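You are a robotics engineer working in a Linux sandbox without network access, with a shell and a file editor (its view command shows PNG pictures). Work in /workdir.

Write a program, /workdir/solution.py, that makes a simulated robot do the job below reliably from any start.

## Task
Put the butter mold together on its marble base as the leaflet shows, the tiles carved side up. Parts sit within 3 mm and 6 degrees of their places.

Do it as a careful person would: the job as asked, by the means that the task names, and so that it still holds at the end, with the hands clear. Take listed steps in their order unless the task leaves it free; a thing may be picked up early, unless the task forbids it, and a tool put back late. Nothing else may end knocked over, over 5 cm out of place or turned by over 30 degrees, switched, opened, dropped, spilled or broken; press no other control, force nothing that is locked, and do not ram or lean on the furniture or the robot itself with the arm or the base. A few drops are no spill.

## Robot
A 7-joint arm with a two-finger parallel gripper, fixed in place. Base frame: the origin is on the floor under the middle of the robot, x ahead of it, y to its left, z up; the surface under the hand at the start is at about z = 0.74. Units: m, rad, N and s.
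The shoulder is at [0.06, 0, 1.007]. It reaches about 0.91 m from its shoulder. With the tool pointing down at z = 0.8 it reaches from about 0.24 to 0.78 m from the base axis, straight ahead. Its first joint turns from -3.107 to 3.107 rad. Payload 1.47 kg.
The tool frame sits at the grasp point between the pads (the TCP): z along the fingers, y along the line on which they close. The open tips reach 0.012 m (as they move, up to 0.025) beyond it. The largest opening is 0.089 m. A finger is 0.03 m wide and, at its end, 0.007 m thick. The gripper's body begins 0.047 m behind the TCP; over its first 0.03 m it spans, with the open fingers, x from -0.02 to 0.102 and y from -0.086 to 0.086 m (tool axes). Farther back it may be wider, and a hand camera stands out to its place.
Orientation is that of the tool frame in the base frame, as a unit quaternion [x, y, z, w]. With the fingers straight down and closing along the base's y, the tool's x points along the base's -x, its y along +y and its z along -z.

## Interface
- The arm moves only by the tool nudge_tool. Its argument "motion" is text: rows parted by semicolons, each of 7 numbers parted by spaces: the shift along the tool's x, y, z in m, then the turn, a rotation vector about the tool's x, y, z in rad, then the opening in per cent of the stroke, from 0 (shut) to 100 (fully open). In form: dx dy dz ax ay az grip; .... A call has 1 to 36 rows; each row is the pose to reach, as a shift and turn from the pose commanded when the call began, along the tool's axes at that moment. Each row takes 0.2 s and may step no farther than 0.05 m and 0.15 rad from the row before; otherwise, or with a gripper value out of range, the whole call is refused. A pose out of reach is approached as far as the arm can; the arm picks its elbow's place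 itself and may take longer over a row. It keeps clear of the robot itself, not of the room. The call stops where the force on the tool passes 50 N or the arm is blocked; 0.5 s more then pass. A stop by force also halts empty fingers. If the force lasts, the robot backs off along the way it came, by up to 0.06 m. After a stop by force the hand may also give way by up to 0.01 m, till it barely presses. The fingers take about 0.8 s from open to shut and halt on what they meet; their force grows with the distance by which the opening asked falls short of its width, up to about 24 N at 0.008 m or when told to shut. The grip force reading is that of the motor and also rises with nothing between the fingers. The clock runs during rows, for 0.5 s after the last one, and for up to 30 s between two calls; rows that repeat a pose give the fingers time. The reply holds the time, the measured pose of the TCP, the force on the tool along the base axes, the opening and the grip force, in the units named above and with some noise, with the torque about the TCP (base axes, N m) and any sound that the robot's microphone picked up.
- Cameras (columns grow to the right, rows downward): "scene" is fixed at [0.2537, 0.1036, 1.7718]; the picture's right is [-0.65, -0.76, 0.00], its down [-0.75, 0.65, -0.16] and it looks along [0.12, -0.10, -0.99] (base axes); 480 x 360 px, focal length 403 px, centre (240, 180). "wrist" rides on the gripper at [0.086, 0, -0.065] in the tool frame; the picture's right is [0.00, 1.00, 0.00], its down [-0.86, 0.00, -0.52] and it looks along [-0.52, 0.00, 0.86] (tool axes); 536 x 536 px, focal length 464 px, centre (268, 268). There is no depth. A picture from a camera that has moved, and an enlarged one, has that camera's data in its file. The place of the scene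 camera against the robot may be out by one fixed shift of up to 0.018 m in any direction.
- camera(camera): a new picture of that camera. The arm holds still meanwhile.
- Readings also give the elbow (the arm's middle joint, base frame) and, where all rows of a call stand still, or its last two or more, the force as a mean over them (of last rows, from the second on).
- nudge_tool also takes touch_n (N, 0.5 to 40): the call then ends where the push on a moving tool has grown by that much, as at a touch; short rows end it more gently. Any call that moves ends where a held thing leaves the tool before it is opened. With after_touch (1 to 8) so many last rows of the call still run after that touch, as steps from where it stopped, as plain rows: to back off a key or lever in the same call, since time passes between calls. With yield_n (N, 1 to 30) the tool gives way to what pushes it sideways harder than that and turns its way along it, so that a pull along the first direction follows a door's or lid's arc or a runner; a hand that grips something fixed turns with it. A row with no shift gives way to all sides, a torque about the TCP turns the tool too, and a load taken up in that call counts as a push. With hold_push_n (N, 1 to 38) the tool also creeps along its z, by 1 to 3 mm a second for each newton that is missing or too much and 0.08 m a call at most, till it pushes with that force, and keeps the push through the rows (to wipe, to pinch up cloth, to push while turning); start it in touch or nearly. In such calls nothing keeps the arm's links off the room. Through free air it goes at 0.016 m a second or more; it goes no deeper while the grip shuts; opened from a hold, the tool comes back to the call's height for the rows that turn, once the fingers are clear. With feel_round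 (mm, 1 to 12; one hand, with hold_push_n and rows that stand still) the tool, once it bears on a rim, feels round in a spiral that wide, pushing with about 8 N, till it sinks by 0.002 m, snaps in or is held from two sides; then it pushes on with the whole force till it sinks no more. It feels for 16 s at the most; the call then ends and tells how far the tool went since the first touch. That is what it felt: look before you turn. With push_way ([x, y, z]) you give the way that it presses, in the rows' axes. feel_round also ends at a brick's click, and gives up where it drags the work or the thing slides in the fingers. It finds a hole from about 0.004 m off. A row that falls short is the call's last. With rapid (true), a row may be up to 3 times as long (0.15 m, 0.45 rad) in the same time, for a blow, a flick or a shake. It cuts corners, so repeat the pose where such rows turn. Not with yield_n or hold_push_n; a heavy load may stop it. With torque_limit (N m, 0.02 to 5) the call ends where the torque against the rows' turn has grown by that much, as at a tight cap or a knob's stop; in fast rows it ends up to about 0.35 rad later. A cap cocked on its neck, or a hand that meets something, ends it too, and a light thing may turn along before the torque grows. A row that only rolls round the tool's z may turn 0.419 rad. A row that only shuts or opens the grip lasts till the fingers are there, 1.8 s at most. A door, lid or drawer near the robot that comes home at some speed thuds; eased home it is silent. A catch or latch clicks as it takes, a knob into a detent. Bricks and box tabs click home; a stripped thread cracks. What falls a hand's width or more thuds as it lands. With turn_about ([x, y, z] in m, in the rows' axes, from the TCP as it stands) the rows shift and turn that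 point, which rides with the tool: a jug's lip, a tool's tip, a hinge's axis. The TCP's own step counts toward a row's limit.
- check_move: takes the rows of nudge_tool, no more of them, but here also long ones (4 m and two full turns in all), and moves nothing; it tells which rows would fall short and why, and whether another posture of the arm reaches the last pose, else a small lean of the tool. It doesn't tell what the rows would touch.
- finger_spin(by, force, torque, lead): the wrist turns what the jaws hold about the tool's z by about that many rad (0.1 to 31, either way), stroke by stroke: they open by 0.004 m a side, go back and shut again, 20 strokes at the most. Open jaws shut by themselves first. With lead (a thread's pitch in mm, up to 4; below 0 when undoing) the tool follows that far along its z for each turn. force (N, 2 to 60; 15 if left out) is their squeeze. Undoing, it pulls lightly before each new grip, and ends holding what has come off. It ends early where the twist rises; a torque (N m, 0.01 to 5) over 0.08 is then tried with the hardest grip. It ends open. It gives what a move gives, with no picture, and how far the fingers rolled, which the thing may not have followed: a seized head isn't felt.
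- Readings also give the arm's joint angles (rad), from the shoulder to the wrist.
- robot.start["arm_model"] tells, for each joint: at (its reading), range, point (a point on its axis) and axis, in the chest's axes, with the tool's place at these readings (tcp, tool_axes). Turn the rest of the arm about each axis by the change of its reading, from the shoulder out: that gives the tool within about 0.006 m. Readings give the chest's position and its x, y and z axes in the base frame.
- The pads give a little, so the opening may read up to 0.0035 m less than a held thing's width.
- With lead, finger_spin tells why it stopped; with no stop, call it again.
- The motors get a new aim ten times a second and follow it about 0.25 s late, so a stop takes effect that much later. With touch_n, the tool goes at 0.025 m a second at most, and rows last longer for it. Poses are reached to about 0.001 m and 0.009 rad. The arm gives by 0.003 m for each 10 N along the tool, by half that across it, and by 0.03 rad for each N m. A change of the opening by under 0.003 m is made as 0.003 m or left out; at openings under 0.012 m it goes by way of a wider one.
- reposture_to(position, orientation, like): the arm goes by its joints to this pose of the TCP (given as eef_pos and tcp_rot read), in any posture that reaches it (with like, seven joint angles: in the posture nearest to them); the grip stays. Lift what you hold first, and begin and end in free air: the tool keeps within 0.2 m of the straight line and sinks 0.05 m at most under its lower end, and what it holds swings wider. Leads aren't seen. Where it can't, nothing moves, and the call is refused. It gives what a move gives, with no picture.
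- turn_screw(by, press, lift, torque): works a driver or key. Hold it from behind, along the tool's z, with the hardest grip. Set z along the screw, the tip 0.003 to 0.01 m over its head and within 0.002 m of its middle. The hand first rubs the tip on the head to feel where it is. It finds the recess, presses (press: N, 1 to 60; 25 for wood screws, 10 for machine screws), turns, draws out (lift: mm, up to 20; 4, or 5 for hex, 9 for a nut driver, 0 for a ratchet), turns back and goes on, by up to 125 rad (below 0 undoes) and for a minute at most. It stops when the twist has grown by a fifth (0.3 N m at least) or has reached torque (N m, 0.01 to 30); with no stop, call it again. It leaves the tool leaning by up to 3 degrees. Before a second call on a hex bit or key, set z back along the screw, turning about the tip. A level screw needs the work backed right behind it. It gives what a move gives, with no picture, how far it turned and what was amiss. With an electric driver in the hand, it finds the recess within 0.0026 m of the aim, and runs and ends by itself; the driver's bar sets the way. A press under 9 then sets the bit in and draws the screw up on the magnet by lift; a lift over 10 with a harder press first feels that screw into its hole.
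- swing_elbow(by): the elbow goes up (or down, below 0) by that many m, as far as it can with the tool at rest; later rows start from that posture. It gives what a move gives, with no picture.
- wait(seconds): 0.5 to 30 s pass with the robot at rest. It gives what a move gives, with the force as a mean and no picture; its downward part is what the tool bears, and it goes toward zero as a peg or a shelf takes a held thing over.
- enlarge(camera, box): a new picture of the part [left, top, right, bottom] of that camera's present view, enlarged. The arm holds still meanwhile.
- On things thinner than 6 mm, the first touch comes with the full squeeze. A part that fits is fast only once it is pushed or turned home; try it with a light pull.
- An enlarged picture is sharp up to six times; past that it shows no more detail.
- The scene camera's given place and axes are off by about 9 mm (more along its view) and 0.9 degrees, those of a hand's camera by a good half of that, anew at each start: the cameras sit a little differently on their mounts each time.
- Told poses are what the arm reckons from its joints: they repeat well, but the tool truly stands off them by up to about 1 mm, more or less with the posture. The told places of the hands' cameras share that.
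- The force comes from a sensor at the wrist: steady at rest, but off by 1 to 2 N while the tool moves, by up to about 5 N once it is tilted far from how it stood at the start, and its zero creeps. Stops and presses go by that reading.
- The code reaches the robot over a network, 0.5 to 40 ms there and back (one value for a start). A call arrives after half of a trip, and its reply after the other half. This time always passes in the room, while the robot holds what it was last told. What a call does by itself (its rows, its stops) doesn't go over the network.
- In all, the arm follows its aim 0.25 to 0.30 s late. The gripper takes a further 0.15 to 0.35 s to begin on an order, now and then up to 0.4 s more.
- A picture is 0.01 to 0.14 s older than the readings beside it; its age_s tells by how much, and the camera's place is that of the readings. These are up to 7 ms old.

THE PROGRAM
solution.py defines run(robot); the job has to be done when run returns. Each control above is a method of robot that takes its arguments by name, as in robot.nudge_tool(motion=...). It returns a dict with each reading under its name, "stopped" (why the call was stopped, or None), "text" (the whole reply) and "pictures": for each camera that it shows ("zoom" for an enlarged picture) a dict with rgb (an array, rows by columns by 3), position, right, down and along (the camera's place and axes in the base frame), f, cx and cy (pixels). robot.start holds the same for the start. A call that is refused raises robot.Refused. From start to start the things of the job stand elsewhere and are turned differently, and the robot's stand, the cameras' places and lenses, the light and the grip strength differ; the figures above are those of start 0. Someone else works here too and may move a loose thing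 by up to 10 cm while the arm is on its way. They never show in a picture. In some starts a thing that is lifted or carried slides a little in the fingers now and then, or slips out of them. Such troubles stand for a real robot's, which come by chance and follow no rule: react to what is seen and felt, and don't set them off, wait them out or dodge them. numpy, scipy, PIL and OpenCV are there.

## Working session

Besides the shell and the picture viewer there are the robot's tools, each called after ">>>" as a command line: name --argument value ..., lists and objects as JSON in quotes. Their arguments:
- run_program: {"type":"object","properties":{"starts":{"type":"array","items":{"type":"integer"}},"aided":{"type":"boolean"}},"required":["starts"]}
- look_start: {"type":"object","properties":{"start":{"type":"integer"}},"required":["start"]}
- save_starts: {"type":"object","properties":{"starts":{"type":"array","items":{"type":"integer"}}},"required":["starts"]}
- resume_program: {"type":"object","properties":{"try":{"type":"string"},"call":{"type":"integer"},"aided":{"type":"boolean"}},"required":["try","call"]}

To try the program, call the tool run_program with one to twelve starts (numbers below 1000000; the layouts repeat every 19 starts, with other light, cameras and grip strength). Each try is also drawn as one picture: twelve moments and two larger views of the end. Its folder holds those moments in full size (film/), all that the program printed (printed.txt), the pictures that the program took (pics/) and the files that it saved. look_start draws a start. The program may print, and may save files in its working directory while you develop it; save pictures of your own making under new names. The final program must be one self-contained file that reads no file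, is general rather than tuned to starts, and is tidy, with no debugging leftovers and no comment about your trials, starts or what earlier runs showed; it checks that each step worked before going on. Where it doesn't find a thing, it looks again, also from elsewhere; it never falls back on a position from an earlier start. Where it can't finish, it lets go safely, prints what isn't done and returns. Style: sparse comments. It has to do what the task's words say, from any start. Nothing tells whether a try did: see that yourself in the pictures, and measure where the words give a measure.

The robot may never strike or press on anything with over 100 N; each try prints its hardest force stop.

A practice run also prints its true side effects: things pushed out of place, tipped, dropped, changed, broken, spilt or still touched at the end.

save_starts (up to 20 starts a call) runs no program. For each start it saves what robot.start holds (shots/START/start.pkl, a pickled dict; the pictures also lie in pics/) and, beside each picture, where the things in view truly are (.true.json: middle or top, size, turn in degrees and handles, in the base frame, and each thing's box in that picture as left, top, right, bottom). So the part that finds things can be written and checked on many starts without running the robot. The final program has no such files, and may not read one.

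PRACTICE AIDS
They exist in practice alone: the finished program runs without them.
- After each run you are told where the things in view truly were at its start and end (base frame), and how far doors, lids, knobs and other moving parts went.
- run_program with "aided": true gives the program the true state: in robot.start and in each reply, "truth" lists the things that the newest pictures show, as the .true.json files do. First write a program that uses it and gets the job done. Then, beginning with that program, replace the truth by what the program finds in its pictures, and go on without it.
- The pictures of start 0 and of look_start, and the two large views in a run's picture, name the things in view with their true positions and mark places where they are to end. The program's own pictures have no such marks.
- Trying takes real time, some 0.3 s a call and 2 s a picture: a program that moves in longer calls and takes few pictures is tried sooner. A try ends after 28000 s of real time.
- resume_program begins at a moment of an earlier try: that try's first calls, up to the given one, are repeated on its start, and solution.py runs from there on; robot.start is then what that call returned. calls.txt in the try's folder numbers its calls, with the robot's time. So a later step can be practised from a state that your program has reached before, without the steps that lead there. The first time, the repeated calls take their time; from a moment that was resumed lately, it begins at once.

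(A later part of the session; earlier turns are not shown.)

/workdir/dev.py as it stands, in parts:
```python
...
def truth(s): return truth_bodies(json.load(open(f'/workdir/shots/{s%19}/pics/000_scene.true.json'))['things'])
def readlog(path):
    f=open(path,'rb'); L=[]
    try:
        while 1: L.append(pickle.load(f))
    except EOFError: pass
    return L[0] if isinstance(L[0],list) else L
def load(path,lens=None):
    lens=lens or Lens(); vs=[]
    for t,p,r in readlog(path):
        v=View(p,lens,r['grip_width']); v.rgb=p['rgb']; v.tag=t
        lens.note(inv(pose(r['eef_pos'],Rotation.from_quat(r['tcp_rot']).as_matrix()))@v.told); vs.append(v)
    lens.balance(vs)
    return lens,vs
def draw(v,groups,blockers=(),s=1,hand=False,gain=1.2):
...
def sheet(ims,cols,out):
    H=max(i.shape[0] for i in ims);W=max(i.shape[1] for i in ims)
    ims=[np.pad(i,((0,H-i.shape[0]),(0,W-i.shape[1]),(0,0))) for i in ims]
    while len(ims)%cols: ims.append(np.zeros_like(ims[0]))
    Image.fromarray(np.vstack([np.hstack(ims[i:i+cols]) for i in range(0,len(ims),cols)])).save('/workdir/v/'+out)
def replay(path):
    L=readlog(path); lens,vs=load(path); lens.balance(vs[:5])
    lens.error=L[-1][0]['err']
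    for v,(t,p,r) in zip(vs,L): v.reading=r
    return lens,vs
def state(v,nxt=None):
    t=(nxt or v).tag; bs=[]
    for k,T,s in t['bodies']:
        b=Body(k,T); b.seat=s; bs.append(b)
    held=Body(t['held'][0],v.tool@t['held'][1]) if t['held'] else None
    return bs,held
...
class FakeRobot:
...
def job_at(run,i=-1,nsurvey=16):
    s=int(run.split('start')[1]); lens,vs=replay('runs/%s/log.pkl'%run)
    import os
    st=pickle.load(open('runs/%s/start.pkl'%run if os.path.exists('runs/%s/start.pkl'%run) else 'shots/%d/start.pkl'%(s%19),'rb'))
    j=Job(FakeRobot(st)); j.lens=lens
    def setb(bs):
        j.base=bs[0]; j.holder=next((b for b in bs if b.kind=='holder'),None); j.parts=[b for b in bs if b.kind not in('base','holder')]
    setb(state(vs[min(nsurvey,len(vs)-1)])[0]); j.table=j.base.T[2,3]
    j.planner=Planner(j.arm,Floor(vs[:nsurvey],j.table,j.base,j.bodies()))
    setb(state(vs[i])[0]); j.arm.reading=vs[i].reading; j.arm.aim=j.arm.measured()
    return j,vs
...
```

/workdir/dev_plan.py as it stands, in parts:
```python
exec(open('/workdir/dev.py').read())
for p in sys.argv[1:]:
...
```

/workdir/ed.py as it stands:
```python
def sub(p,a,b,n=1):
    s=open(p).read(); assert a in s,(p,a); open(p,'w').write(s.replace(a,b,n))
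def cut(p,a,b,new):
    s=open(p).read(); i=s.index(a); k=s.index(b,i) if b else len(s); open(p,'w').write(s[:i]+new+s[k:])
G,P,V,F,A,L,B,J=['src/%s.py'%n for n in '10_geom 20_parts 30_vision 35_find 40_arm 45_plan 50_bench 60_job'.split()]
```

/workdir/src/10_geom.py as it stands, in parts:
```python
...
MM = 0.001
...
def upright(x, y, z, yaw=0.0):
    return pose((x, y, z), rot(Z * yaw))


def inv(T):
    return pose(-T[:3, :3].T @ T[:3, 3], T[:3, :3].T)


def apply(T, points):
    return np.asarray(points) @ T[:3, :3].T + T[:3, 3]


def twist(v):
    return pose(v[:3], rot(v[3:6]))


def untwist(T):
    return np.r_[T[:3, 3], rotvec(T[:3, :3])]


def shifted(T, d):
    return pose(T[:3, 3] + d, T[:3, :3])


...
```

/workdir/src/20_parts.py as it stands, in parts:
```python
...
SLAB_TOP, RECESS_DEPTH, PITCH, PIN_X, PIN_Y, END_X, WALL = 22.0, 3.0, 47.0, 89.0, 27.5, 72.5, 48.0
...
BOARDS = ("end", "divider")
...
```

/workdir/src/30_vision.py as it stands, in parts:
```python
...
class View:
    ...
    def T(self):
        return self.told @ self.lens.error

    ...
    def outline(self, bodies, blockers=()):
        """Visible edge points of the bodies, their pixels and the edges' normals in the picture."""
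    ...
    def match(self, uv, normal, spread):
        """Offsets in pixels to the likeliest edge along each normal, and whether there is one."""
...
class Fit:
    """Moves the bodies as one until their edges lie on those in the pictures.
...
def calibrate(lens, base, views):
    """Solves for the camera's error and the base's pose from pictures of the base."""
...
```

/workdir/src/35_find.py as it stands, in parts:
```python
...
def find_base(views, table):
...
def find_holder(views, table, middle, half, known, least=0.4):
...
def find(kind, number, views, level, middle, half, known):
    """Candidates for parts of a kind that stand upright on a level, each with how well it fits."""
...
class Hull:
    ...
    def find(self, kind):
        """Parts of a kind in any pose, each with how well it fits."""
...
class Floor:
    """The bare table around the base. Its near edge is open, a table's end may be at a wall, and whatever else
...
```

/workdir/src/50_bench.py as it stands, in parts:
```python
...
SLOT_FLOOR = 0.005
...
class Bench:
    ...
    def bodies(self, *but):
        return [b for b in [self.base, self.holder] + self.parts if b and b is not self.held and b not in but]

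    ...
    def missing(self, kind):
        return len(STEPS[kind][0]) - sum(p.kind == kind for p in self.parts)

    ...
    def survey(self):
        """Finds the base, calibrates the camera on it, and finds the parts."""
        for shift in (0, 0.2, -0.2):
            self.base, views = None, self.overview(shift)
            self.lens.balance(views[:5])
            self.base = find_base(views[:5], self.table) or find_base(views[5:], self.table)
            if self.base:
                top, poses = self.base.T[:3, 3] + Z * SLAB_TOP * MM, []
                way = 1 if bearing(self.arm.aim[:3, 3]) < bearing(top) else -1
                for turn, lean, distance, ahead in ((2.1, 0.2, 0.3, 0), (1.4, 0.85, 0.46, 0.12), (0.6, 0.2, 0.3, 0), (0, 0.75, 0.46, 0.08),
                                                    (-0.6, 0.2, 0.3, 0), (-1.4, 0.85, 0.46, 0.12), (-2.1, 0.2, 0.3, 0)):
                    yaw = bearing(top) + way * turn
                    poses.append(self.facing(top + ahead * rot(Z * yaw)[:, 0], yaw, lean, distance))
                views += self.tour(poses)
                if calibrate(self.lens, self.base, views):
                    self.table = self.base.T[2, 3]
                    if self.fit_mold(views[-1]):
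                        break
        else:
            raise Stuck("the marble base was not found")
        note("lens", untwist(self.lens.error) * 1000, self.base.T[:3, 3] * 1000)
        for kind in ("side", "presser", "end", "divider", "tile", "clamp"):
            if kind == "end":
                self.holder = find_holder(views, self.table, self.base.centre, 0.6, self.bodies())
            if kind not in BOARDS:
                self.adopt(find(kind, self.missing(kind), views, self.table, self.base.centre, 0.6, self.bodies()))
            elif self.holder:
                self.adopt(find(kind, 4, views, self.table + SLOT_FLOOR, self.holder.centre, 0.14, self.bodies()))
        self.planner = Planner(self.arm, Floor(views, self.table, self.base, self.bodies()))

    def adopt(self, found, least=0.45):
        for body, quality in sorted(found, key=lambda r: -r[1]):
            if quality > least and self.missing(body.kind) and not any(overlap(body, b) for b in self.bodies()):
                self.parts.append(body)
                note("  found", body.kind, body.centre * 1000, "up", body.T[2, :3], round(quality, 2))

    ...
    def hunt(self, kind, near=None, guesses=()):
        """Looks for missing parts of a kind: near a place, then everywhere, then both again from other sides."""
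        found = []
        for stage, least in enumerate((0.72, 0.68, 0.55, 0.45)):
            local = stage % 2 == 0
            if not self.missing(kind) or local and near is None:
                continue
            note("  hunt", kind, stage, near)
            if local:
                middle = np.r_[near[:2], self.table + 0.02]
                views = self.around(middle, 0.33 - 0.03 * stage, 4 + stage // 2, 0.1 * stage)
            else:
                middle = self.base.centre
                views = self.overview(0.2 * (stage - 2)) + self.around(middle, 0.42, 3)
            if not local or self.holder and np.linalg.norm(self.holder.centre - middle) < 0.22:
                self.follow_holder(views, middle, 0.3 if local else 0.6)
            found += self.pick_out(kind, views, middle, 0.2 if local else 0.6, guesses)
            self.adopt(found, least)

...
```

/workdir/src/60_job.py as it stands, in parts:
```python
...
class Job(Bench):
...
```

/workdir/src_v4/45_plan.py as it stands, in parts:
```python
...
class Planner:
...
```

```bash
cd /workdir && head -24 runs/023_start101/notes.txt | cut -c1-110; cat > /tmp/c1.py <<'E'
exec(open('/workdir/dev.py').read())
lens,vs=replay('runs/023_start101/log.pkl')
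print(lens.white)
bs=truth(101)
ims=[]
for i in (0,1,3,5,6,8,9,12):
    v=vs[i]
    ims.append(cv2.resize(draw(v,[],gain=1),(380,380),interpolation=cv2.INTER_AREA))
for i in (0,1,3,5,6,8,9,12)[:4]:
    ims.append(cv2.resize(np.uint8(np.dstack([vs[i].wood*255]*3)),(380,380),interpolation=cv2.INTER_AREA))
sheet(ims,4,'a.png')
E
python3 /tmp/c1.py
```

```text
[1]   elbow [-1.2 -1.5  0.6  2.7  1.2  1.3 -0.9] [-0.1 -1.1  0.   2.7 -0.   0.7  0. ]
[8]   elbow [ 1.1 -0.8 -1.1  2.3 -0.5  1.3 -1.6] [-0.2 -0.3 -0.   2.2  0.2  1.3 -2.2]
[13]   elbow [-0.8 -0.6  1.   2.2 -0.4  1.4  1.7] [ 0.4 -0.3  0.   2.  -0.8  1.7  2. ]
[15] lens [  3.4  -3.3  -4.5   3.1   5.1 -11.3] [430.5 -58.3 740.1]
[15]   found side [408.6 145.5 766.3] up [ 0. -0.  1.] 0.78
[15]   found side [373.9 291.  762.2] up [-0. -0.  1.] 0.64
[15]   found presser [ 359.3 -422.   770.8] up [-0.  0.  1.] 0.6
[15]   found end [ 534.8 -310.6  769.4] up [-0. -0.  1.] 0.64
[15]   found end [ 536.2 -269.9  770.3] up [0. 0. 1.] 0.62
[15]   found divider [ 534.  -390.9  769.7] up [ 0. -0.  1.] 0.65
[15]   found divider [ 535.4 -350.7  769.8] up [-0. -0.  1.] 0.63
[15]   found tile [623.6  48.1 747.8] up [ 0. -0.  1.] 0.81
[15]   found tile [557.2 191.7 749.2] up [-0. -0.  1.] 0.62
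[15]   found tile [535.4 274.4 749.8] up [-0.  0.  1.] 0.51
[15]   found clamp [ 588.3 -144.6  756.4] up [0. 0. 1.] 0.52
[15]   hunt clamp 1 None
[18]   REFUSED it found no way there; nothing moved
[18]   elbow [ 0.2 -1.4 -0.5  2.8 -1.1  1.1  0.8] [ 0.2 -1.3 -0.5  2.6 -1.   1.1  0.8]
[19]   REFUSED it found no way there; nothing moved
[19]   elbow [-0.1 -1.5 -0.6  2.7 -1.2  1.2  0.8] [-0.1 -1.4 -0.5  2.6 -1.1  1.3  0.8]
[20]   REFUSED it found no way there; nothing moved
[20]   elbow [-0.  -1.3 -0.6  2.6 -0.8  1.5  0.8] [-0.  -1.2 -0.5  2.5 -0.8  1.6  0.7]
[24]   elbow [ 1.5 -1.  -0.7  2.4 -0.7  1.7 -1.1] [ 0.4 -0.7 -0.   2.3 -0.2  1.5 -1.7]
[27]   hunt clamp 3 None
[0.01 0.1 ]
```

View /workdir/v/a.png

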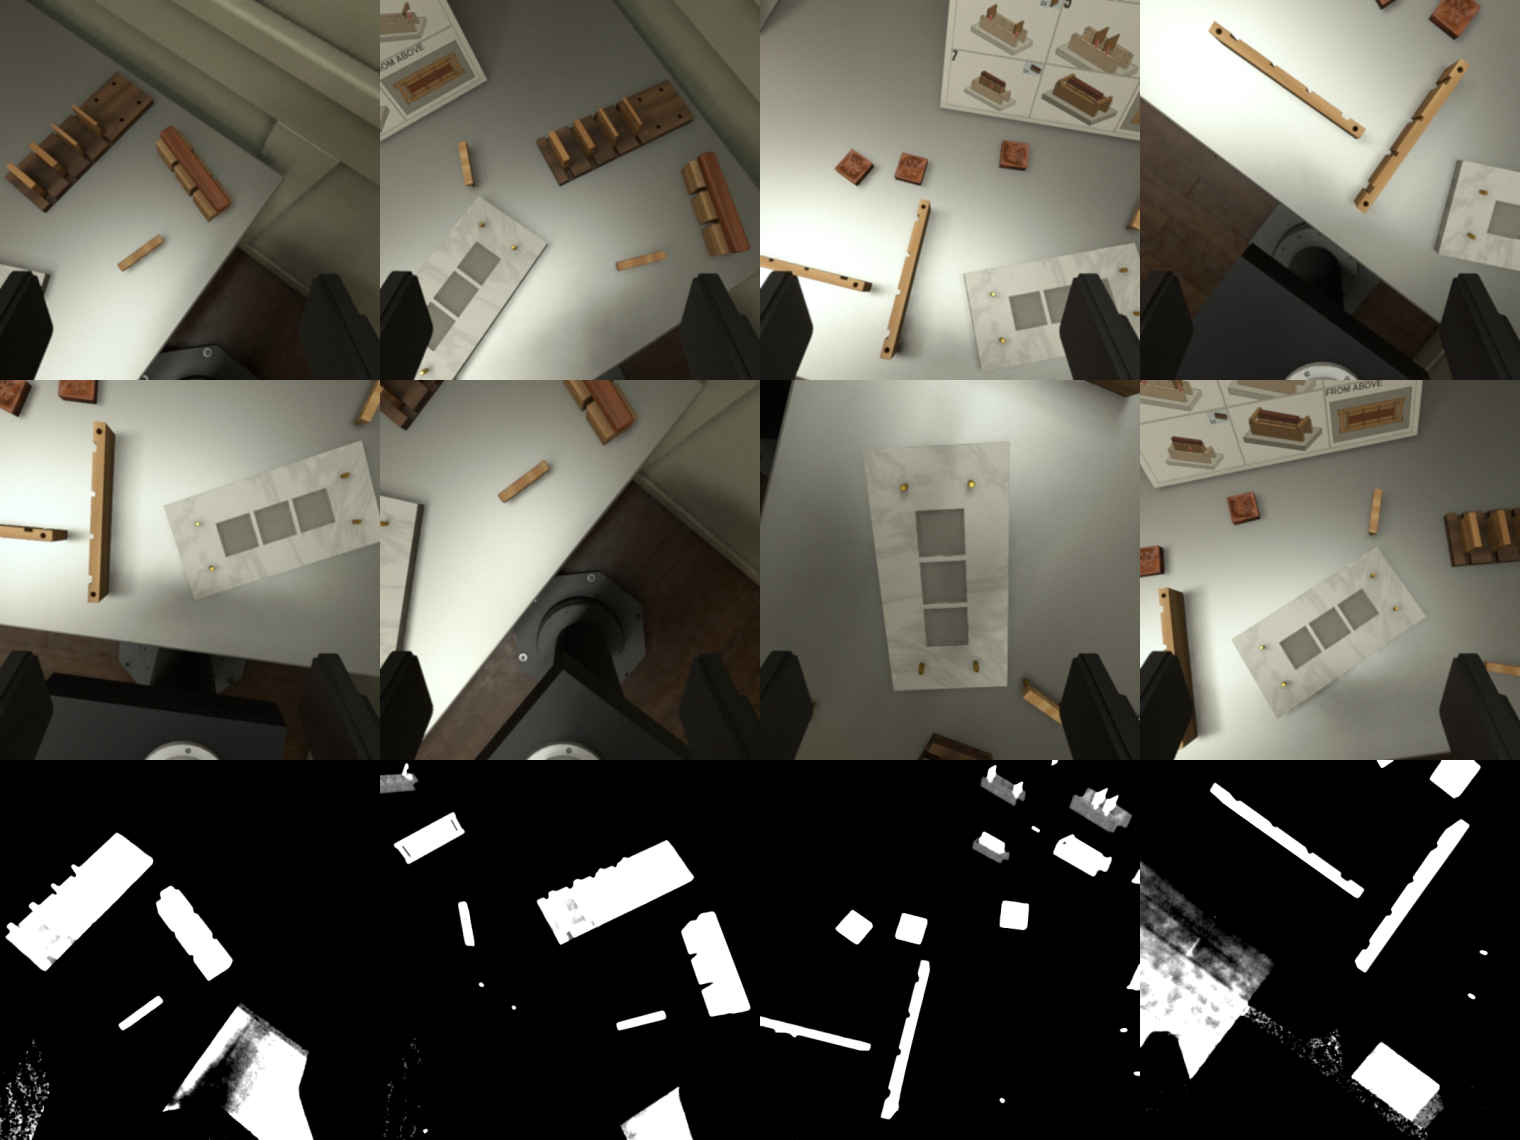

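```bash
cd /workdir && cat > /tmp/c2.py <<'E'
exec(open('/workdir/dev.py').read())
run=sys.argv[1]
lens,vs=replay('runs/%s/log.pkl'%run); L=readlog('runs/%s/log.pkl'%run)
bs,_=state(vs[16]); base=bs[0]
print(untwist(lens.error)*1000, base.T[:3,3]*1000, L[0][1].keys())
for i,v in enumerate(vs[:16]):
    frame=shifted(base.T,Z*SLAB_TOP*MM)
    f=Fit([base],[v],frame,[0.02,0.02,0.01,0.03,0.03,0.05],reach=[0.012,0.012,0,0,0,0.03])
    g=Fit(bs,[v],v.T,[0.004]*3+[0.01]*3)
    print(i,'base',f.twist*1000,round(f.support,2),f.count,'| all',g.twist*1000,round(g.support,2),g.count,L[i][1].get('age_s'),v.f)
E
python3 /tmp/c2.py 023_start101
```

```text
[  3.4   -3.27  -4.49   3.07   5.14 -11.31] [430.47 -58.28 740.07] dict_keys(['position', 'right', 'down', 'along', 'f', 'cx', 'cy', 'age_s', 'rgb'])
0 base [ 0.  0.  0.  0.  0. -0.] 0.0 0 | all [-0.04 -1.6   0.6  -1.21 -0.63 -1.97] 0.76 1543 0.046 464.1
1 base [-0.21 -2.45 -0.52 -5.4  -3.17  3.82] 0.94 335 | all [ 0.61 -0.41  0.55  0.43 -2.16 -1.78] 0.73 2066 0.037 464.1
2 base [ 0.31 -0.43 -1.34 -6.19 -0.82  1.07] 0.93 500 | all [-0.24  1.3   0.58  2.39 -0.06  1.68] 0.86 1614 0.026 464.1
3 base [-0.81  0.72 -2.76 -6.92  2.73  1.8 ] 0.9 290 | all [ 1.3   0.31  0.61 -0.41 -2.01  1.22] 0.91 1511 0.05 464.1
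4 base [ 0.  0.  0.  0.  0. -0.] 0.0 0 | all [-0.65  0.77  1.88 -0.09  2.04 -0.26] 0.94 1369 0.041 464.1
5 base [-1.04  0.78 -0.47  0.85  6.99  2.31] 1.0 170 | all [-1.48 -1.2  -0.18 -3.44  3.42  1.58] 0.92 1319 0.022 464.1
6 base [ 0.24 -0.2  -0.13 -8.52 -1.66  1.61] 0.95 486 | all [ 0.99  0.43  0.18  1.56 -2.92 -0.73] 0.86 1524 0.046 464.1
7 base [ 0.67 -1.18 -1.29 -2.73 -4.4   2.66] 0.94 516 | all [-1.1   0.14  0.65  1.21 -0.11 -0.52] 0.87 604 0.047 464.1
8 base [ 0.51 -2.17 -2.4  -0.95  0.35  1.63] 1.0 90 | all [-0.11  0.56 -1.4  -0.3  -0.74  0.75] 0.88 408 0.028 464.1
9 base [-0.13 -0.49  0.37 -1.95 -3.36  1.15] 0.96 508 | all [-0.5   1.51 -0.46  4.19  3.18 -0.11] 0.95 662 0.033 464.1
10 base [-0.3  -1.89  0.68 -3.76 -4.71  3.47] 0.89 465 | all [-0.13  1.43 -0.27  5.65  3.69 -1.6 ] 0.78 2106 0.022 464.1
11 base [-0.15 -0.55  0.49  0.27 -0.02  2.37] 0.96 524 | all [-0.13 -0.21 -0.7   0.44  1.08 -1.64] 0.92 629 0.021 464.1
12 base [ 0.27 -0.63 -0.89 -5.98 -2.05  2.1 ] 0.93 492 | all [-0.39  1.25  0.15  3.05 -0.11  1.3 ] 0.84 1705 0.033 464.1
13 base [-0.06 -0.75 -0.02  0.64 -0.75  1.08] 0.94 508 | all [-1.4   0.33  0.04  2.23  2.34  0.34] 0.85 711 0.042 464.1
14 base [-0.32  1.3   0.23  1.87 -9.3  -0.12] 0.86 487 | all [-0.93 -1.08  0.18 -0.82  5.25  1.58] 0.75 2178 0.029 464.1
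15 base [-0.03  0.01  0.01  2.93 -1.95  0.49] 0.92 524 | all [ 0.12  0.37  0.04  1.25 -0.33  0.34] 0.82 963 0.051 464.1
```

```bash
cd /workdir && cat > /tmp/c3.py <<'E'
exec(open('/workdir/dev.py').read())
run=sys.argv[1]
lens,vs=replay('runs/%s/log.pkl'%run); lens.error=np.eye(4); views=vs[:16]
base=find_base(views[:5],0.74); print(base.T[:3,3]*1000)
_ls=least_squares
def least_squares(f,x0,**k):
    r=_ls(f,x0,**k); print('nfev',r.nfev,r.status,round(r.cost,1),r.x*1000); print(np.linalg.norm(r.fun[:-8].reshape(-1,6),axis=1)); return r
for k in range(3):
    calibrate(lens,base,views); print(base.T[:3,3]*1000)
E
python3 /tmp/c3.py 023_start101;  python3 /tmp/c3.py 021_start82 | head -6
```

```text
[428.48 -50.28 740.  ]
nfev 15 2 33.3 [  3.26  -3.42  -4.33   2.65   5.53 -10.87  -8.1    1.19  -0.07  -0.03  -0.88   9.71]
[5.25 2.27 4.31 1.39 3.64 0.97 4.8  1.46 1.81 1.14 5.61 1.82]
nfev 4 2 30.9 [  3.4   -3.27  -4.49   3.07   5.16 -11.26  -0.01  -0.01   0.13  -0.05  -1.06   0.26]
[3.84 2.34 4.5  1.32 3.57 0.99 4.71 1.45 1.81 0.94 5.53 1.78]
[430.9  -58.11 740.06]
nfev 4 2 30.7 [  3.42  -3.22  -4.51   3.19   5.09 -11.51  -0.    -0.01   0.02  -0.04  -1.09   0.22]
[3.65 2.33 4.43 1.31 3.59 0.98 4.75 1.44 1.79 0.89 5.68 1.81]
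nfev 4 2 30.4 [  3.43  -3.21  -4.52   3.26   5.06 -11.74  -0.    -0.01   0.01  -0.05  -1.1    0.2 ]
[3.46 2.3  4.38 1.3  3.59 0.98 4.79 1.43 1.75 0.85 5.74 1.83]
[430.93 -58.1  740.09]
nfev 4 2 33.0 [  3.55  -3.1   -4.59   3.57   4.76 -12.37  -0.01  -0.04   0.05  -0.05  -1.33   0.44]
[4.58 2.28 4.35 1.32 3.64 0.97 4.86 1.45 1.71 0.7  6.05 1.91]
nfev 4 2 31.9 [  3.55  -3.15  -4.57   3.44   4.75 -12.49  -0.    -0.    -0.03  -0.06  -1.31   0.17]
[4.65 2.27 4.29 1.33 3.66 0.96 4.87 1.44 1.69 0.7  6.05 1.93]
[430.97 -58.1  740.12]
[429.64 -56.52 740.  ]
nfev 14 2 23.9 [-3.29 -0.26  9.42 -3.13  8.12 -8.55 -2.43 -0.6  -0.62 -0.31  0.26  6.9 ]
[2.68 1.46 2.08 2.33 1.63 1.61 1.95 5.17 1.65 1.95 2.36 1.85]
nfev 5 2 14.1 [-3.14 -0.33  9.6  -3.43  7.51 -8.98  0.19  0.    0.39 -0.13  0.05  0.38]
[2.39 1.69 1.58 1.56 1.99 1.01 1.53 1.3  1.92 0.85 2.08 0.85]
[431.15 -58.28 739.77]
```

```bash
cd /workdir && cat > /tmp/c4.py <<'E'
exec(open('/workdir/dev.py').read())
run=sys.argv[1]; s=int(run.split('start')[1])
lens,vs=replay('runs/%s/log.pkl'%run); views=vs[:16]
bs,_=state(vs[16])
for b in bs: b.T[2,3]=0.74+(0.005 if b.kind in BOARDS else 0)
E0=lens.error.copy(); B0=[b.T.copy() for b in bs]; f0=views[0].f
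def proj(v,P,x):
    C=apply(inv(v.told@E0@twist(x[:6])),P); n=C[:,:2]/C[:,2:]
    n=n*(1+x[8]*(n**2).sum(1,keepdims=True))
    return n*f0*(1+x[7])+v.middle+x[9:11]*1000
for name,free in (('rigid',[]),('f',[7]),('k1',[8]),('all',[7,8,9,10])):
    x=np.zeros(11+3*len(bs)); idx=list(range(7))+free+list(range(11,len(x)))
    def place(k,x): return shifted(B0[k]@upright(x[11+3*k],x[12+3*k],0,x[13+3*k]),Z*x[6])
    for spread in (3,2,1.4,1.2,1.0):
        obs=[]
        for k,b in enumerate(bs): b.T=place(k,x)
        lens.error=E0@twist(x[:6])
        for v in views:
            for k,b in enumerate(bs):
                P,uv,n=v.outline([b],[o for o in bs if o is not b])
                if len(P)<10: continue
                P,n=P[::3],n[::3]; uv=proj(v,P,x); off,ok=v.match(uv,n,spread)
                obs.append((v,k,apply(inv(b.T),P[ok]),n[ok],(uv+n*off[:,None])[ok]))
        def res(y):
            z=x.copy(); z[idx]=y
            return np.concatenate([((proj(v,apply(place(k,z),P),z)-m)*n).sum(1) for v,k,P,n,m in obs])
        for it in range(3):
            r=res(x[idx]); w=1/(1+(r/(0.4*spread))**2)
            J=np.stack([(res(x[idx]+1e-5*e)-r)/1e-5 for e in np.eye(len(idx))],1) if it==0 else J
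            x[idx]-=np.linalg.solve(J.T@(J*w[:,None])+np.eye(len(idx)),J.T@(w*r))
    r=res(x[idx]); print(name,'med',np.median(abs(r)).round(3),'in',(abs(r)<.9).mean().round(2),len(r),untwist(E0@twist(x[:6]))*1000,x[6:11]*1000,place(0,x)[:3,3]*1000,flush=True)
    print('   ',np.array([np.median(abs(np.concatenate([((proj(v,apply(place(k,x),P),x)-m)*n).sum(1) for vv,k,P,n,m in obs if vv is v]))) for v in views]))
E
OMP_NUM_THREADS=1 python3 /tmp/c4.py 023_start101 > /tmp/o0 & OMP_NUM_THREADS=1 python3 /tmp/c4.py 021_start82 > /tmp/o1; wait; cat /tmp/o0 /tmp/o1
```

```text
rigid med 0.525 in 0.73 6583 [  3.93  -3.52  -4.     1.8    3.57 -15.3 ] [0.75 0.   0.   0.   0.  ] [430.83 -58.01 740.75]
    [0.32 0.49 0.51 0.56 0.44 0.32 0.62 0.73 1.08 0.34 1.06 0.3  0.35 0.5  0.92 0.56]
f med 0.506 in 0.73 6589 [  3.89  -2.74  -8.03   3.49   3.65 -15.22] [1.24 9.19 0.   0.   0.  ] [430.84 -58.06 741.24]
    [0.41 0.52 0.54 0.55 0.44 0.31 0.75 0.68 0.53 0.3  1.06 0.2  0.38 0.49 0.87 0.4 ]
k1 med 0.527 in 0.72 6583 [  3.97  -3.52  -4.13   1.73   3.44 -15.31] [0.77 0.   1.73 0.   0.  ] [430.82 -57.99 740.77]
    [0.33 0.49 0.5  0.57 0.44 0.32 0.62 0.74 1.05 0.33 1.05 0.3  0.36 0.51 0.93 0.54]
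all med 0.513 in 0.72 6705 [  5.84  -4.13  -6.84   2.54   7.81 -16.56] [ 0.48  8.37  0.04  4.84 -1.17] [430.88 -58.07 740.48]
    [0.32 0.68 0.42 0.58 0.36 0.31 0.66 0.89 0.68 0.31 0.68 0.33 0.47 0.33 0.89 0.65]
rigid med 0.29 in 0.92 6798 [-3.43 -0.75 10.21 -4.82  8.09 -9.41] [0.11 0.   0.   0.   0.  ] [431.1  -58.34 740.11]
    [0.19 0.2  0.3  0.21 0.28 0.22 0.24 0.56 0.11 0.32 0.36 0.32 0.32 0.37 0.44 0.31]
f med 0.28 in 0.92 6824 [-3.39 -0.3   7.54 -3.78  7.93 -9.41] [0.33 6.53 0.   0.   0.  ] [431.13 -58.37 740.33]
    [0.22 0.22 0.32 0.24 0.25 0.22 0.21 0.62 0.14 0.28 0.31 0.26 0.32 0.3  0.39 0.34]
k1 med 0.289 in 0.92 6797 [-3.42 -0.74 10.1  -4.81  8.06 -9.42] [0.09 0.   1.37 0.   0.  ] [431.11 -58.35 740.09]
    [0.2  0.2  0.3  0.22 0.28 0.23 0.27 0.56 0.1  0.29 0.37 0.32 0.32 0.38 0.44 0.3 ]
all med 0.278 in 0.92 6826 [-3.29 -0.2   7.4  -3.92  8.34 -9.45] [ 0.39  6.82 -0.39  0.34  0.19] [431.13 -58.37 740.39]
    [0.21 0.22 0.31 0.25 0.24 0.22 0.21 0.6  0.14 0.29 0.3  0.27 0.32 0.27 0.4  0.33]
```

```bash
cd /workdir && cat > /tmp/e8.py <<'E'
from ed import *
cut(B,'''        for kind in ("side", "presser", "end", "divider", "tile", "clamp"):''','''    def adopt(self''','''        for _ in range(2):
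            self.parts, self.holder = [], None
            self.take_stock(views)
            self.steady(views)
        self.planner = Planner(self.arm, Floor(views, self.table, self.base, self.bodies()))

    def take_stock(self, views):
        """Finds the holder, the boards in it and the parts that stand on the table."""
        for kind in ("side", "presser", "end", "divider", "tile", "clamp"):
            if kind == "end":
                self.holder = find_holder(views, self.table, self.base.centre, 0.6, self.bodies())
            if kind not in BOARDS:
                self.adopt(find(kind, self.missing(kind), views, self.table, self.base.centre, 0.6, self.bodies()))
            elif self.holder:
                self.adopt(find(kind, 4, views, self.table + SLOT_FLOOR, self.holder.centre, 0.14, self.bodies()))

    def steady(self, views):
        """Corrects each picture's pose, which errs a little with the arm's posture, by the known things in it."""
        for view in views:
            fit = Fit(self.bodies(), [view], view.T, [0.001] * 3 + [0.003] * 3)
            if fit.support > 0.5 and fit.count > 150:
                view.told = inv(fit.D) @ view.told

''')
sub(B,'''            if not local or self.holder and''','''            self.steady(views)
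            if not local or self.holder and''')
E
python3 /tmp/e8.py; cat > /tmp/c5.py <<'E'
exec(open('/workdir/dev.py').read())
for run in sys.argv[1:]:
    s=int(run.split('start')[1]); lens,vs=replay('runs/%s/log.pkl'%run); views=vs[:16]; del vs
    j=Job(FakeRobot(pickle.load(open('runs/%s/start.pkl'%run,'rb')))); j.lens=lens; lens.error=np.eye(4)
    j.base=find_base(views[:5],0.74); calibrate(lens,j.base,views); j.table=j.base.T[2,3]; tr=truth(s)
    for k in range(3):
        q=[]; note=lambda *w:q.append('%s%.2f'%(w[1][0],w[-1])); t=time.time()
        j.parts,j.holder=[],None; j.take_stock(views); t1=time.time(); j.steady(views)
        err=[min([np.linalg.norm(p.centre-b.centre) for b in tr if b.kind==p.kind],default=0)*1000 for p in j.parts]
        print(run,' '.join(q),'maxerr %.1f'%max(err),round(t1-t),round(time.time()-t1),flush=True)
E
OMP_NUM_THREADS=1 python3 /tmp/c5.py 023_start101 023_start99 > /tmp/o0 & OMP_NUM_THREADS=1 python3 /tmp/c5.py 021_start82 022_start88 > /tmp/o1; wait; cat /tmp/o0 /tmp/o1
grep -h "^\[15\]   found" runs/02[1-3]_*/notes.txt | awk '{print $NF}' | sort -n | head -30 | tr '\n' ' '
```

```text
023_start101 s0.78 s0.65 p0.61 e0.64 e0.60 d0.65 d0.61 t0.81 t0.64 t0.57 c0.47 maxerr 3.0 9 2
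023_start101 s0.87 s0.84 p0.89 e0.83 e0.80 d0.73 d0.71 t0.93 t0.86 t0.86 c0.77 c0.71 maxerr 3.3 9 2
023_start101 s0.90 s0.87 p0.92 e0.88 e0.85 d0.80 d0.77 t0.99 t0.93 t0.93 c0.87 c0.73 maxerr 3.2 9 2
023_start99 s0.99 s0.91 p0.96 e0.91 e0.90 d0.89 d0.87 t0.98 t0.97 t0.92 c0.83 c0.75 maxerr 2.0 9 2
023_start99 s0.98 s0.91 p0.96 e0.93 e0.93 d0.89 d0.87 t0.98 t0.97 t0.96 c0.85 c0.70 maxerr 1.9 9 2
023_start99 s0.98 s0.90 p0.96 e0.93 e0.93 d0.89 d0.87 t0.98 t0.97 t0.96 c0.86 c0.71 maxerr 1.9 9 2
021_start82 s0.97 s0.92 p0.94 e0.90 e0.88 d0.86 d0.85 t0.99 t0.93 t0.92 c0.88 c0.76 maxerr 3.1 9 2
021_start82 s0.98 s0.94 p0.95 e0.93 e0.91 d0.87 d0.86 t1.00 t0.98 t0.95 c0.88 c0.78 maxerr 2.6 9 2
021_start82 s0.99 s0.95 p0.95 e0.93 e0.91 d0.86 d0.86 t1.00 t0.98 t0.94 c0.90 c0.77 maxerr 2.4 10 2
022_start88 s0.96 s0.90 p0.96 e0.92 e0.87 d0.85 d0.81 t0.95 t0.92 t0.88 c0.88 c0.69 maxerr 1.9 10 2
022_start88 s0.97 s0.94 p0.96 e0.90 e0.87 d0.85 d0.79 t0.95 t0.91 t0.89 c0.89 c0.66 maxerr 2.0 9 2
022_start88 s0.97 s0.94 p0.96 e0.90 e0.87 d0.84 d0.79 t0.95 t0.92 t0.90 c0.89 c0.66 maxerr 2.1 9 2
0.46 0.51 0.52 0.6 0.62 0.62 0.63 0.64 0.64 0.65 0.66 0.67 0.67 0.68 0.69 0.7 0.71 0.72 0.72 0.72 0.72 0.72 0.73 0.73 0.74 0.75 0.75 0.75 0.76 0.77 
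```

```bash
cd /workdir && cat > /tmp/c6.py <<'E'
exec(open('/workdir/dev.py').read())
lens,vs=replay('runs/023_start99/log.pkl')
ims=[cv2.resize(draw(vs[i],[],gain=1),(380,380),interpolation=cv2.INTER_AREA) for i in (109,110,111,112,142)]
lens,vs=replay('runs/023_start102/log.pkl')
ims+=[cv2.resize(draw(vs[i],state(vs[-1])[0] if i==98 else [],gain=1),(380,380),interpolation=cv2.INTER_AREA) for i in (95,97,98)]
sheet(ims,4,'a.png')
E
python3 /tmp/c6.py; tail -8 runs/023_start102/notes.txt | cut -c1-150
```

```text
[99]   seen [ -1.1  -0.4  -0.5  -1.5  -0.4 -10.8] 0.81
[100]   pinch 12.0 [-0.1 -0.1 -0.  -0.2  0.3 -0.8] 0.85 85
[101]   steer [  0.3  -1.  -35.9] [ 0.2  0.1 -0.2]
[102]   steer [ 0.6  0.2 -0.1] [ 0.2  0.1 -0.3]
[103]   steer [-0.2  0.9 -0.1] [ 0.2  0.1 -0.3]
[103]   down -0.3 [-0.2 -1.   0.6]
[104]   seated 0.94 140 free [  0.3   0.1   1.1   6.5 -22.9   5.5] 0.91
[104] wall 756 {'cam': 58, 'move': 449, 'n': 173, 'sim': 580} MB 382
```

View /workdir/v/a.png

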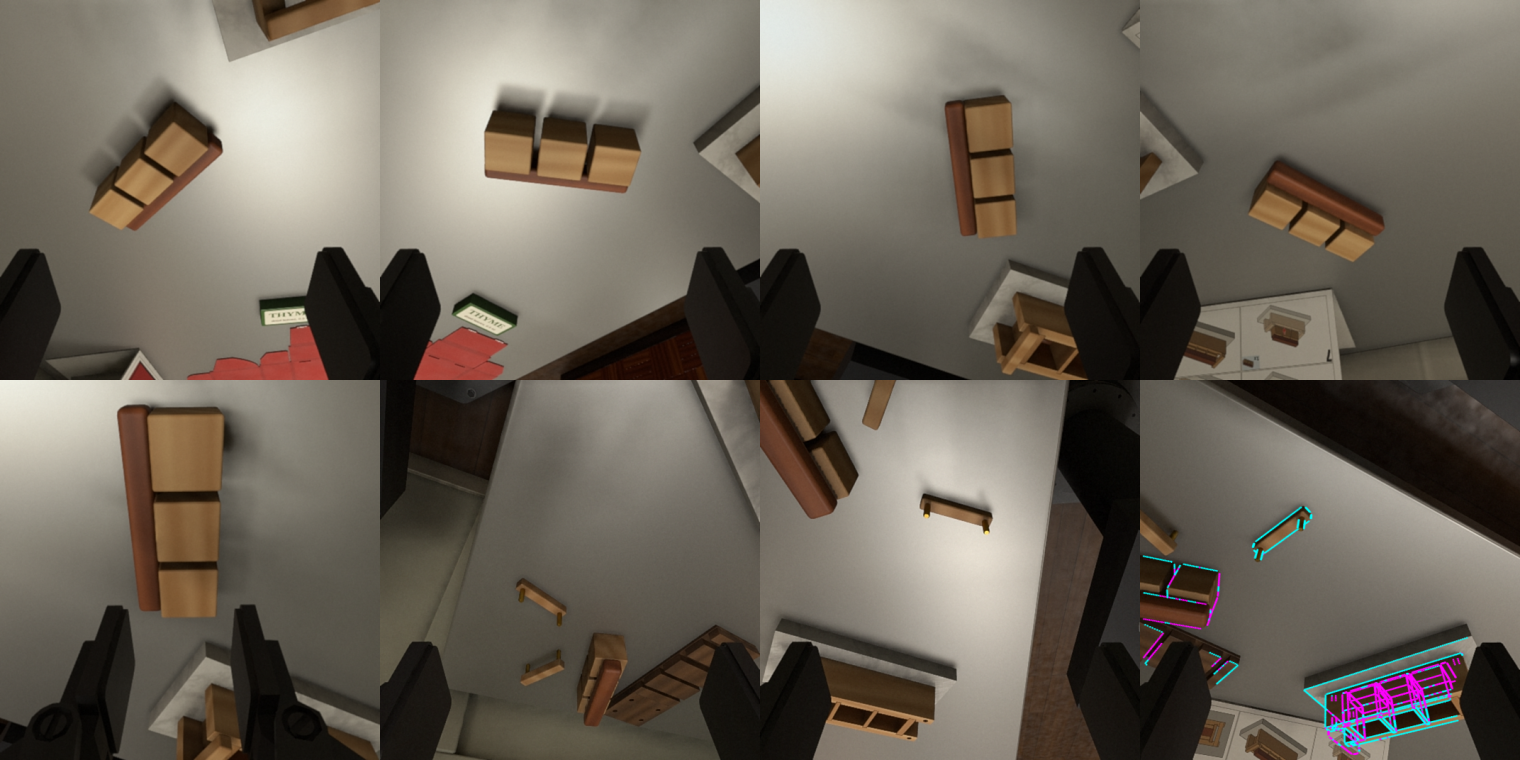

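```bash
cd /workdir && wc -l src/*.py && cat mk.sh && cat dev.py && cat ed.py
```

```text
  171 src/10_geom.py
  179 src/20_parts.py
  241 src/30_vision.py
  326 src/35_find.py
  159 src/40_arm.py
  213 src/45_plan.py
  369 src/50_bench.py
  270 src/60_job.py
   38 src/expbase.py
 1966 total
cd /workdir; cat src/[1-9]*.py > solution.py; [ "$1" = final ] || cat hooks.py >> solution.py; [ -f hooks_$1.py ] && cat hooks_$1.py >> solution.py; python3 -c "import ast;ast.parse(open('solution.py').read())"; python3 -m pyflakes solution.py 2>/dev/null
import sys,pickle,json,time,glob
for f in sorted(glob.glob('/workdir/src/[1-9]*.py')): exec(compile(open(f).read(),f,'exec'))
from PIL import Image
np.set_printoptions(precision=2,suppress=True,linewidth=200)
KINDS={'marble mold base':'base','carved tile':'tile','grooved side':'side','end board':'end','thin divider':'divider','pinned clamp':'clamp','triple presser':'presser','slotted holder':'holder'}
def truth_bodies(things):
    out=[]
    for t in things:
        k=KINDS.get(t['name'])
        if k: out.append(Body(k,upright(*t['centre'][:2],t['foot_top_z'][0],np.radians(t['yaw']+(90 if k in('end','divider','clamp') else 0)))))
    return out
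def truth(s): return truth_bodies(json.load(open(f'/workdir/shots/{s%19}/pics/000_scene.true.json'))['things'])
def readlog(path):
    f=open(path,'rb'); L=[]
    try:
        while 1: L.append(pickle.load(f))
    except EOFError: pass
    return L[0] if isinstance(L[0],list) else L
def load(path,lens=None):
    lens=lens or Lens(); vs=[]
    for t,p,r in readlog(path):
        v=View(p,lens,r['grip_width']); v.rgb=p['rgb']; v.tag=t
        lens.note(inv(pose(r['eef_pos'],Rotation.from_quat(r['tcp_rot']).as_matrix()))@v.told); vs.append(v)
    lens.balance(vs)
    return lens,vs
def draw(v,groups,blockers=(),s=1,hand=False,gain=1.2):
    im=cv2.resize(np.clip(getattr(v,"rgb",v.image)*float(gain),0,255).astype(np.uint8),None,fx=s,fy=s,interpolation=cv2.INTER_CUBIC)
    for g in groups:
        g=g if isinstance(g,list) else [g]
        P,uv,n=v.outline(g,[b for b in blockers if b not in g])
        if len(P)==0: continue
        off,ok=v.match(uv,n,1.0); ok&=abs(off)<.9
        for p,o in zip(uv,ok): cv2.circle(im,tuple(int(x) for x in (((p+.5)*s-.5)*16).round()),10 if s<2 else 14,(0,255,255) if o else (255,0,255),-1,cv2.LINE_AA,4)
    if hand:
        cs,_=cv2.findContours(cv2.resize(1-v.mask([]),None,fx=s,fy=s),cv2.RETR_LIST,cv2.CHAIN_APPROX_NONE); cv2.drawContours(im,cs,-1,(0,255,0))
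    return im
def sheet(ims,cols,out):
    H=max(i.shape[0] for i in ims);W=max(i.shape[1] for i in ims)
    ims=[np.pad(i,((0,H-i.shape[0]),(0,W-i.shape[1]),(0,0))) for i in ims]
    while len(ims)%cols: ims.append(np.zeros_like(ims[0]))
    Image.fromarray(np.vstack([np.hstack(ims[i:i+cols]) for i in range(0,len(ims),cols)])).save('/workdir/v/'+out)
def replay(path):
    L=readlog(path); lens,vs=load(path); lens.balance(vs[:5])
    lens.error=L[-1][0]['err']
    for v,(t,p,r) in zip(vs,L): v.reading=r
    return lens,vs
def state(v,nxt=None):
    t=(nxt or v).tag; bs=[]
    for k,T,s in t['bodies']:
        b=Body(k,T); b.seat=s; bs.append(b)
    held=Body(t['held'][0],v.tool@t['held'][1]) if t['held'] else None
    return bs,held
def show(vs,idx,cols=3,out='a.png',s=1,after=False,gain=1.2,plain=False):
    ims=[]
    for i in idx:
        v=vs[i]; bs,held=state(v,vs[i+1] if after and i+1<len(vs) and bool(vs[i+1].tag['held'])==bool(v.tag['held']) else None)
        al=bs+([held] if held else [])
        im=draw(v,[] if plain else al,al,s,gain=gain); cv2.putText(im,str(i),(5,22),0,.7,(255,255,0),2); ims.append(im)
    sheet(ims,cols,out)
class FakeRobot:
    def __init__(s,start): s.start=start
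def job_at(run,i=-1,nsurvey=16):
    s=int(run.split('start')[1]); lens,vs=replay('runs/%s/log.pkl'%run)
    import os
    st=pickle.load(open('runs/%s/start.pkl'%run if os.path.exists('runs/%s/start.pkl'%run) else 'shots/%d/start.pkl'%(s%19),'rb'))
    j=Job(FakeRobot(st)); j.lens=lens
    def setb(bs):
        j.base=bs[0]; j.holder=next((b for b in bs if b.kind=='holder'),None); j.parts=[b for b in bs if b.kind not in('base','holder')]
    setb(state(vs[min(nsurvey,len(vs)-1)])[0]); j.table=j.base.T[2,3]
    j.planner=Planner(j.arm,Floor(vs[:nsurvey],j.table,j.base,j.bodies()))
    setb(state(vs[i])[0]); j.arm.reading=vs[i].reading; j.arm.aim=j.arm.measured()
    return j,vs
def floor_pic(j,extra=()):
    f=j.planner.floor; im=np.zeros(f.depth.shape+(3,),np.uint8); im[f.free]=200; im[f.depth>0]=(140,60,60)
    for b in j.bodies()+list(extra):
        for c in b.corners: cv2.fillConvexPoly(im,cv2.convexHull(f.cells(c)),(200,120,40) if b.kind not in('base','holder') else (120,120,220))
    cv2.circle(im,tuple(int(v) for v in f.cells(np.r_[SHOULDER,0])),20,(255,255,0),1)
    return np.ascontiguousarray(im.transpose(1,0,2)[::-1,::-1])
def note(*w): print(*w)
def desc(j,part,plan):
    if not np.isfinite(plan.cost): return 'NONE'
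    A=part.T@plan.grip; B=plan.goal@inv(plan.turn)@plan.grip
    return '[%.1f w%.0f/%.0f %.0f>%.0f %s]'%(plan.cost,plan.width*1000,plan.spare*1000,np.degrees(hand_lean(A)),np.degrees(hand_lean(B)),'S' if plan.seating else up_side(plan.goal))
def play(j,kind,most=5):
    out=''
    while j.open_seats(kind) and any(p.kind==kind and p.seat is None for p in j.parts) and most:
        most-=1
        try: part,seat,plan=j.choose(kind)
        except Stuck: return out+' STUCK'
        out+=desc(j,part,plan); part.T=plan.goal
        if plan.seating: part.seat=seat
    return out
def sub(p,a,b,n=1):
    s=open(p).read(); assert a in s,(p,a); open(p,'w').write(s.replace(a,b,n))
def cut(p,a,b,new):
    s=open(p).read(); i=s.index(a); k=s.index(b,i) if b else len(s); open(p,'w').write(s[:i]+new+s[k:])
G,P,V,F,A,L,B,J=['src/%s.py'%n for n in '10_geom 20_parts 30_vision 35_find 40_arm 45_plan 50_bench 60_job'.split()]
```

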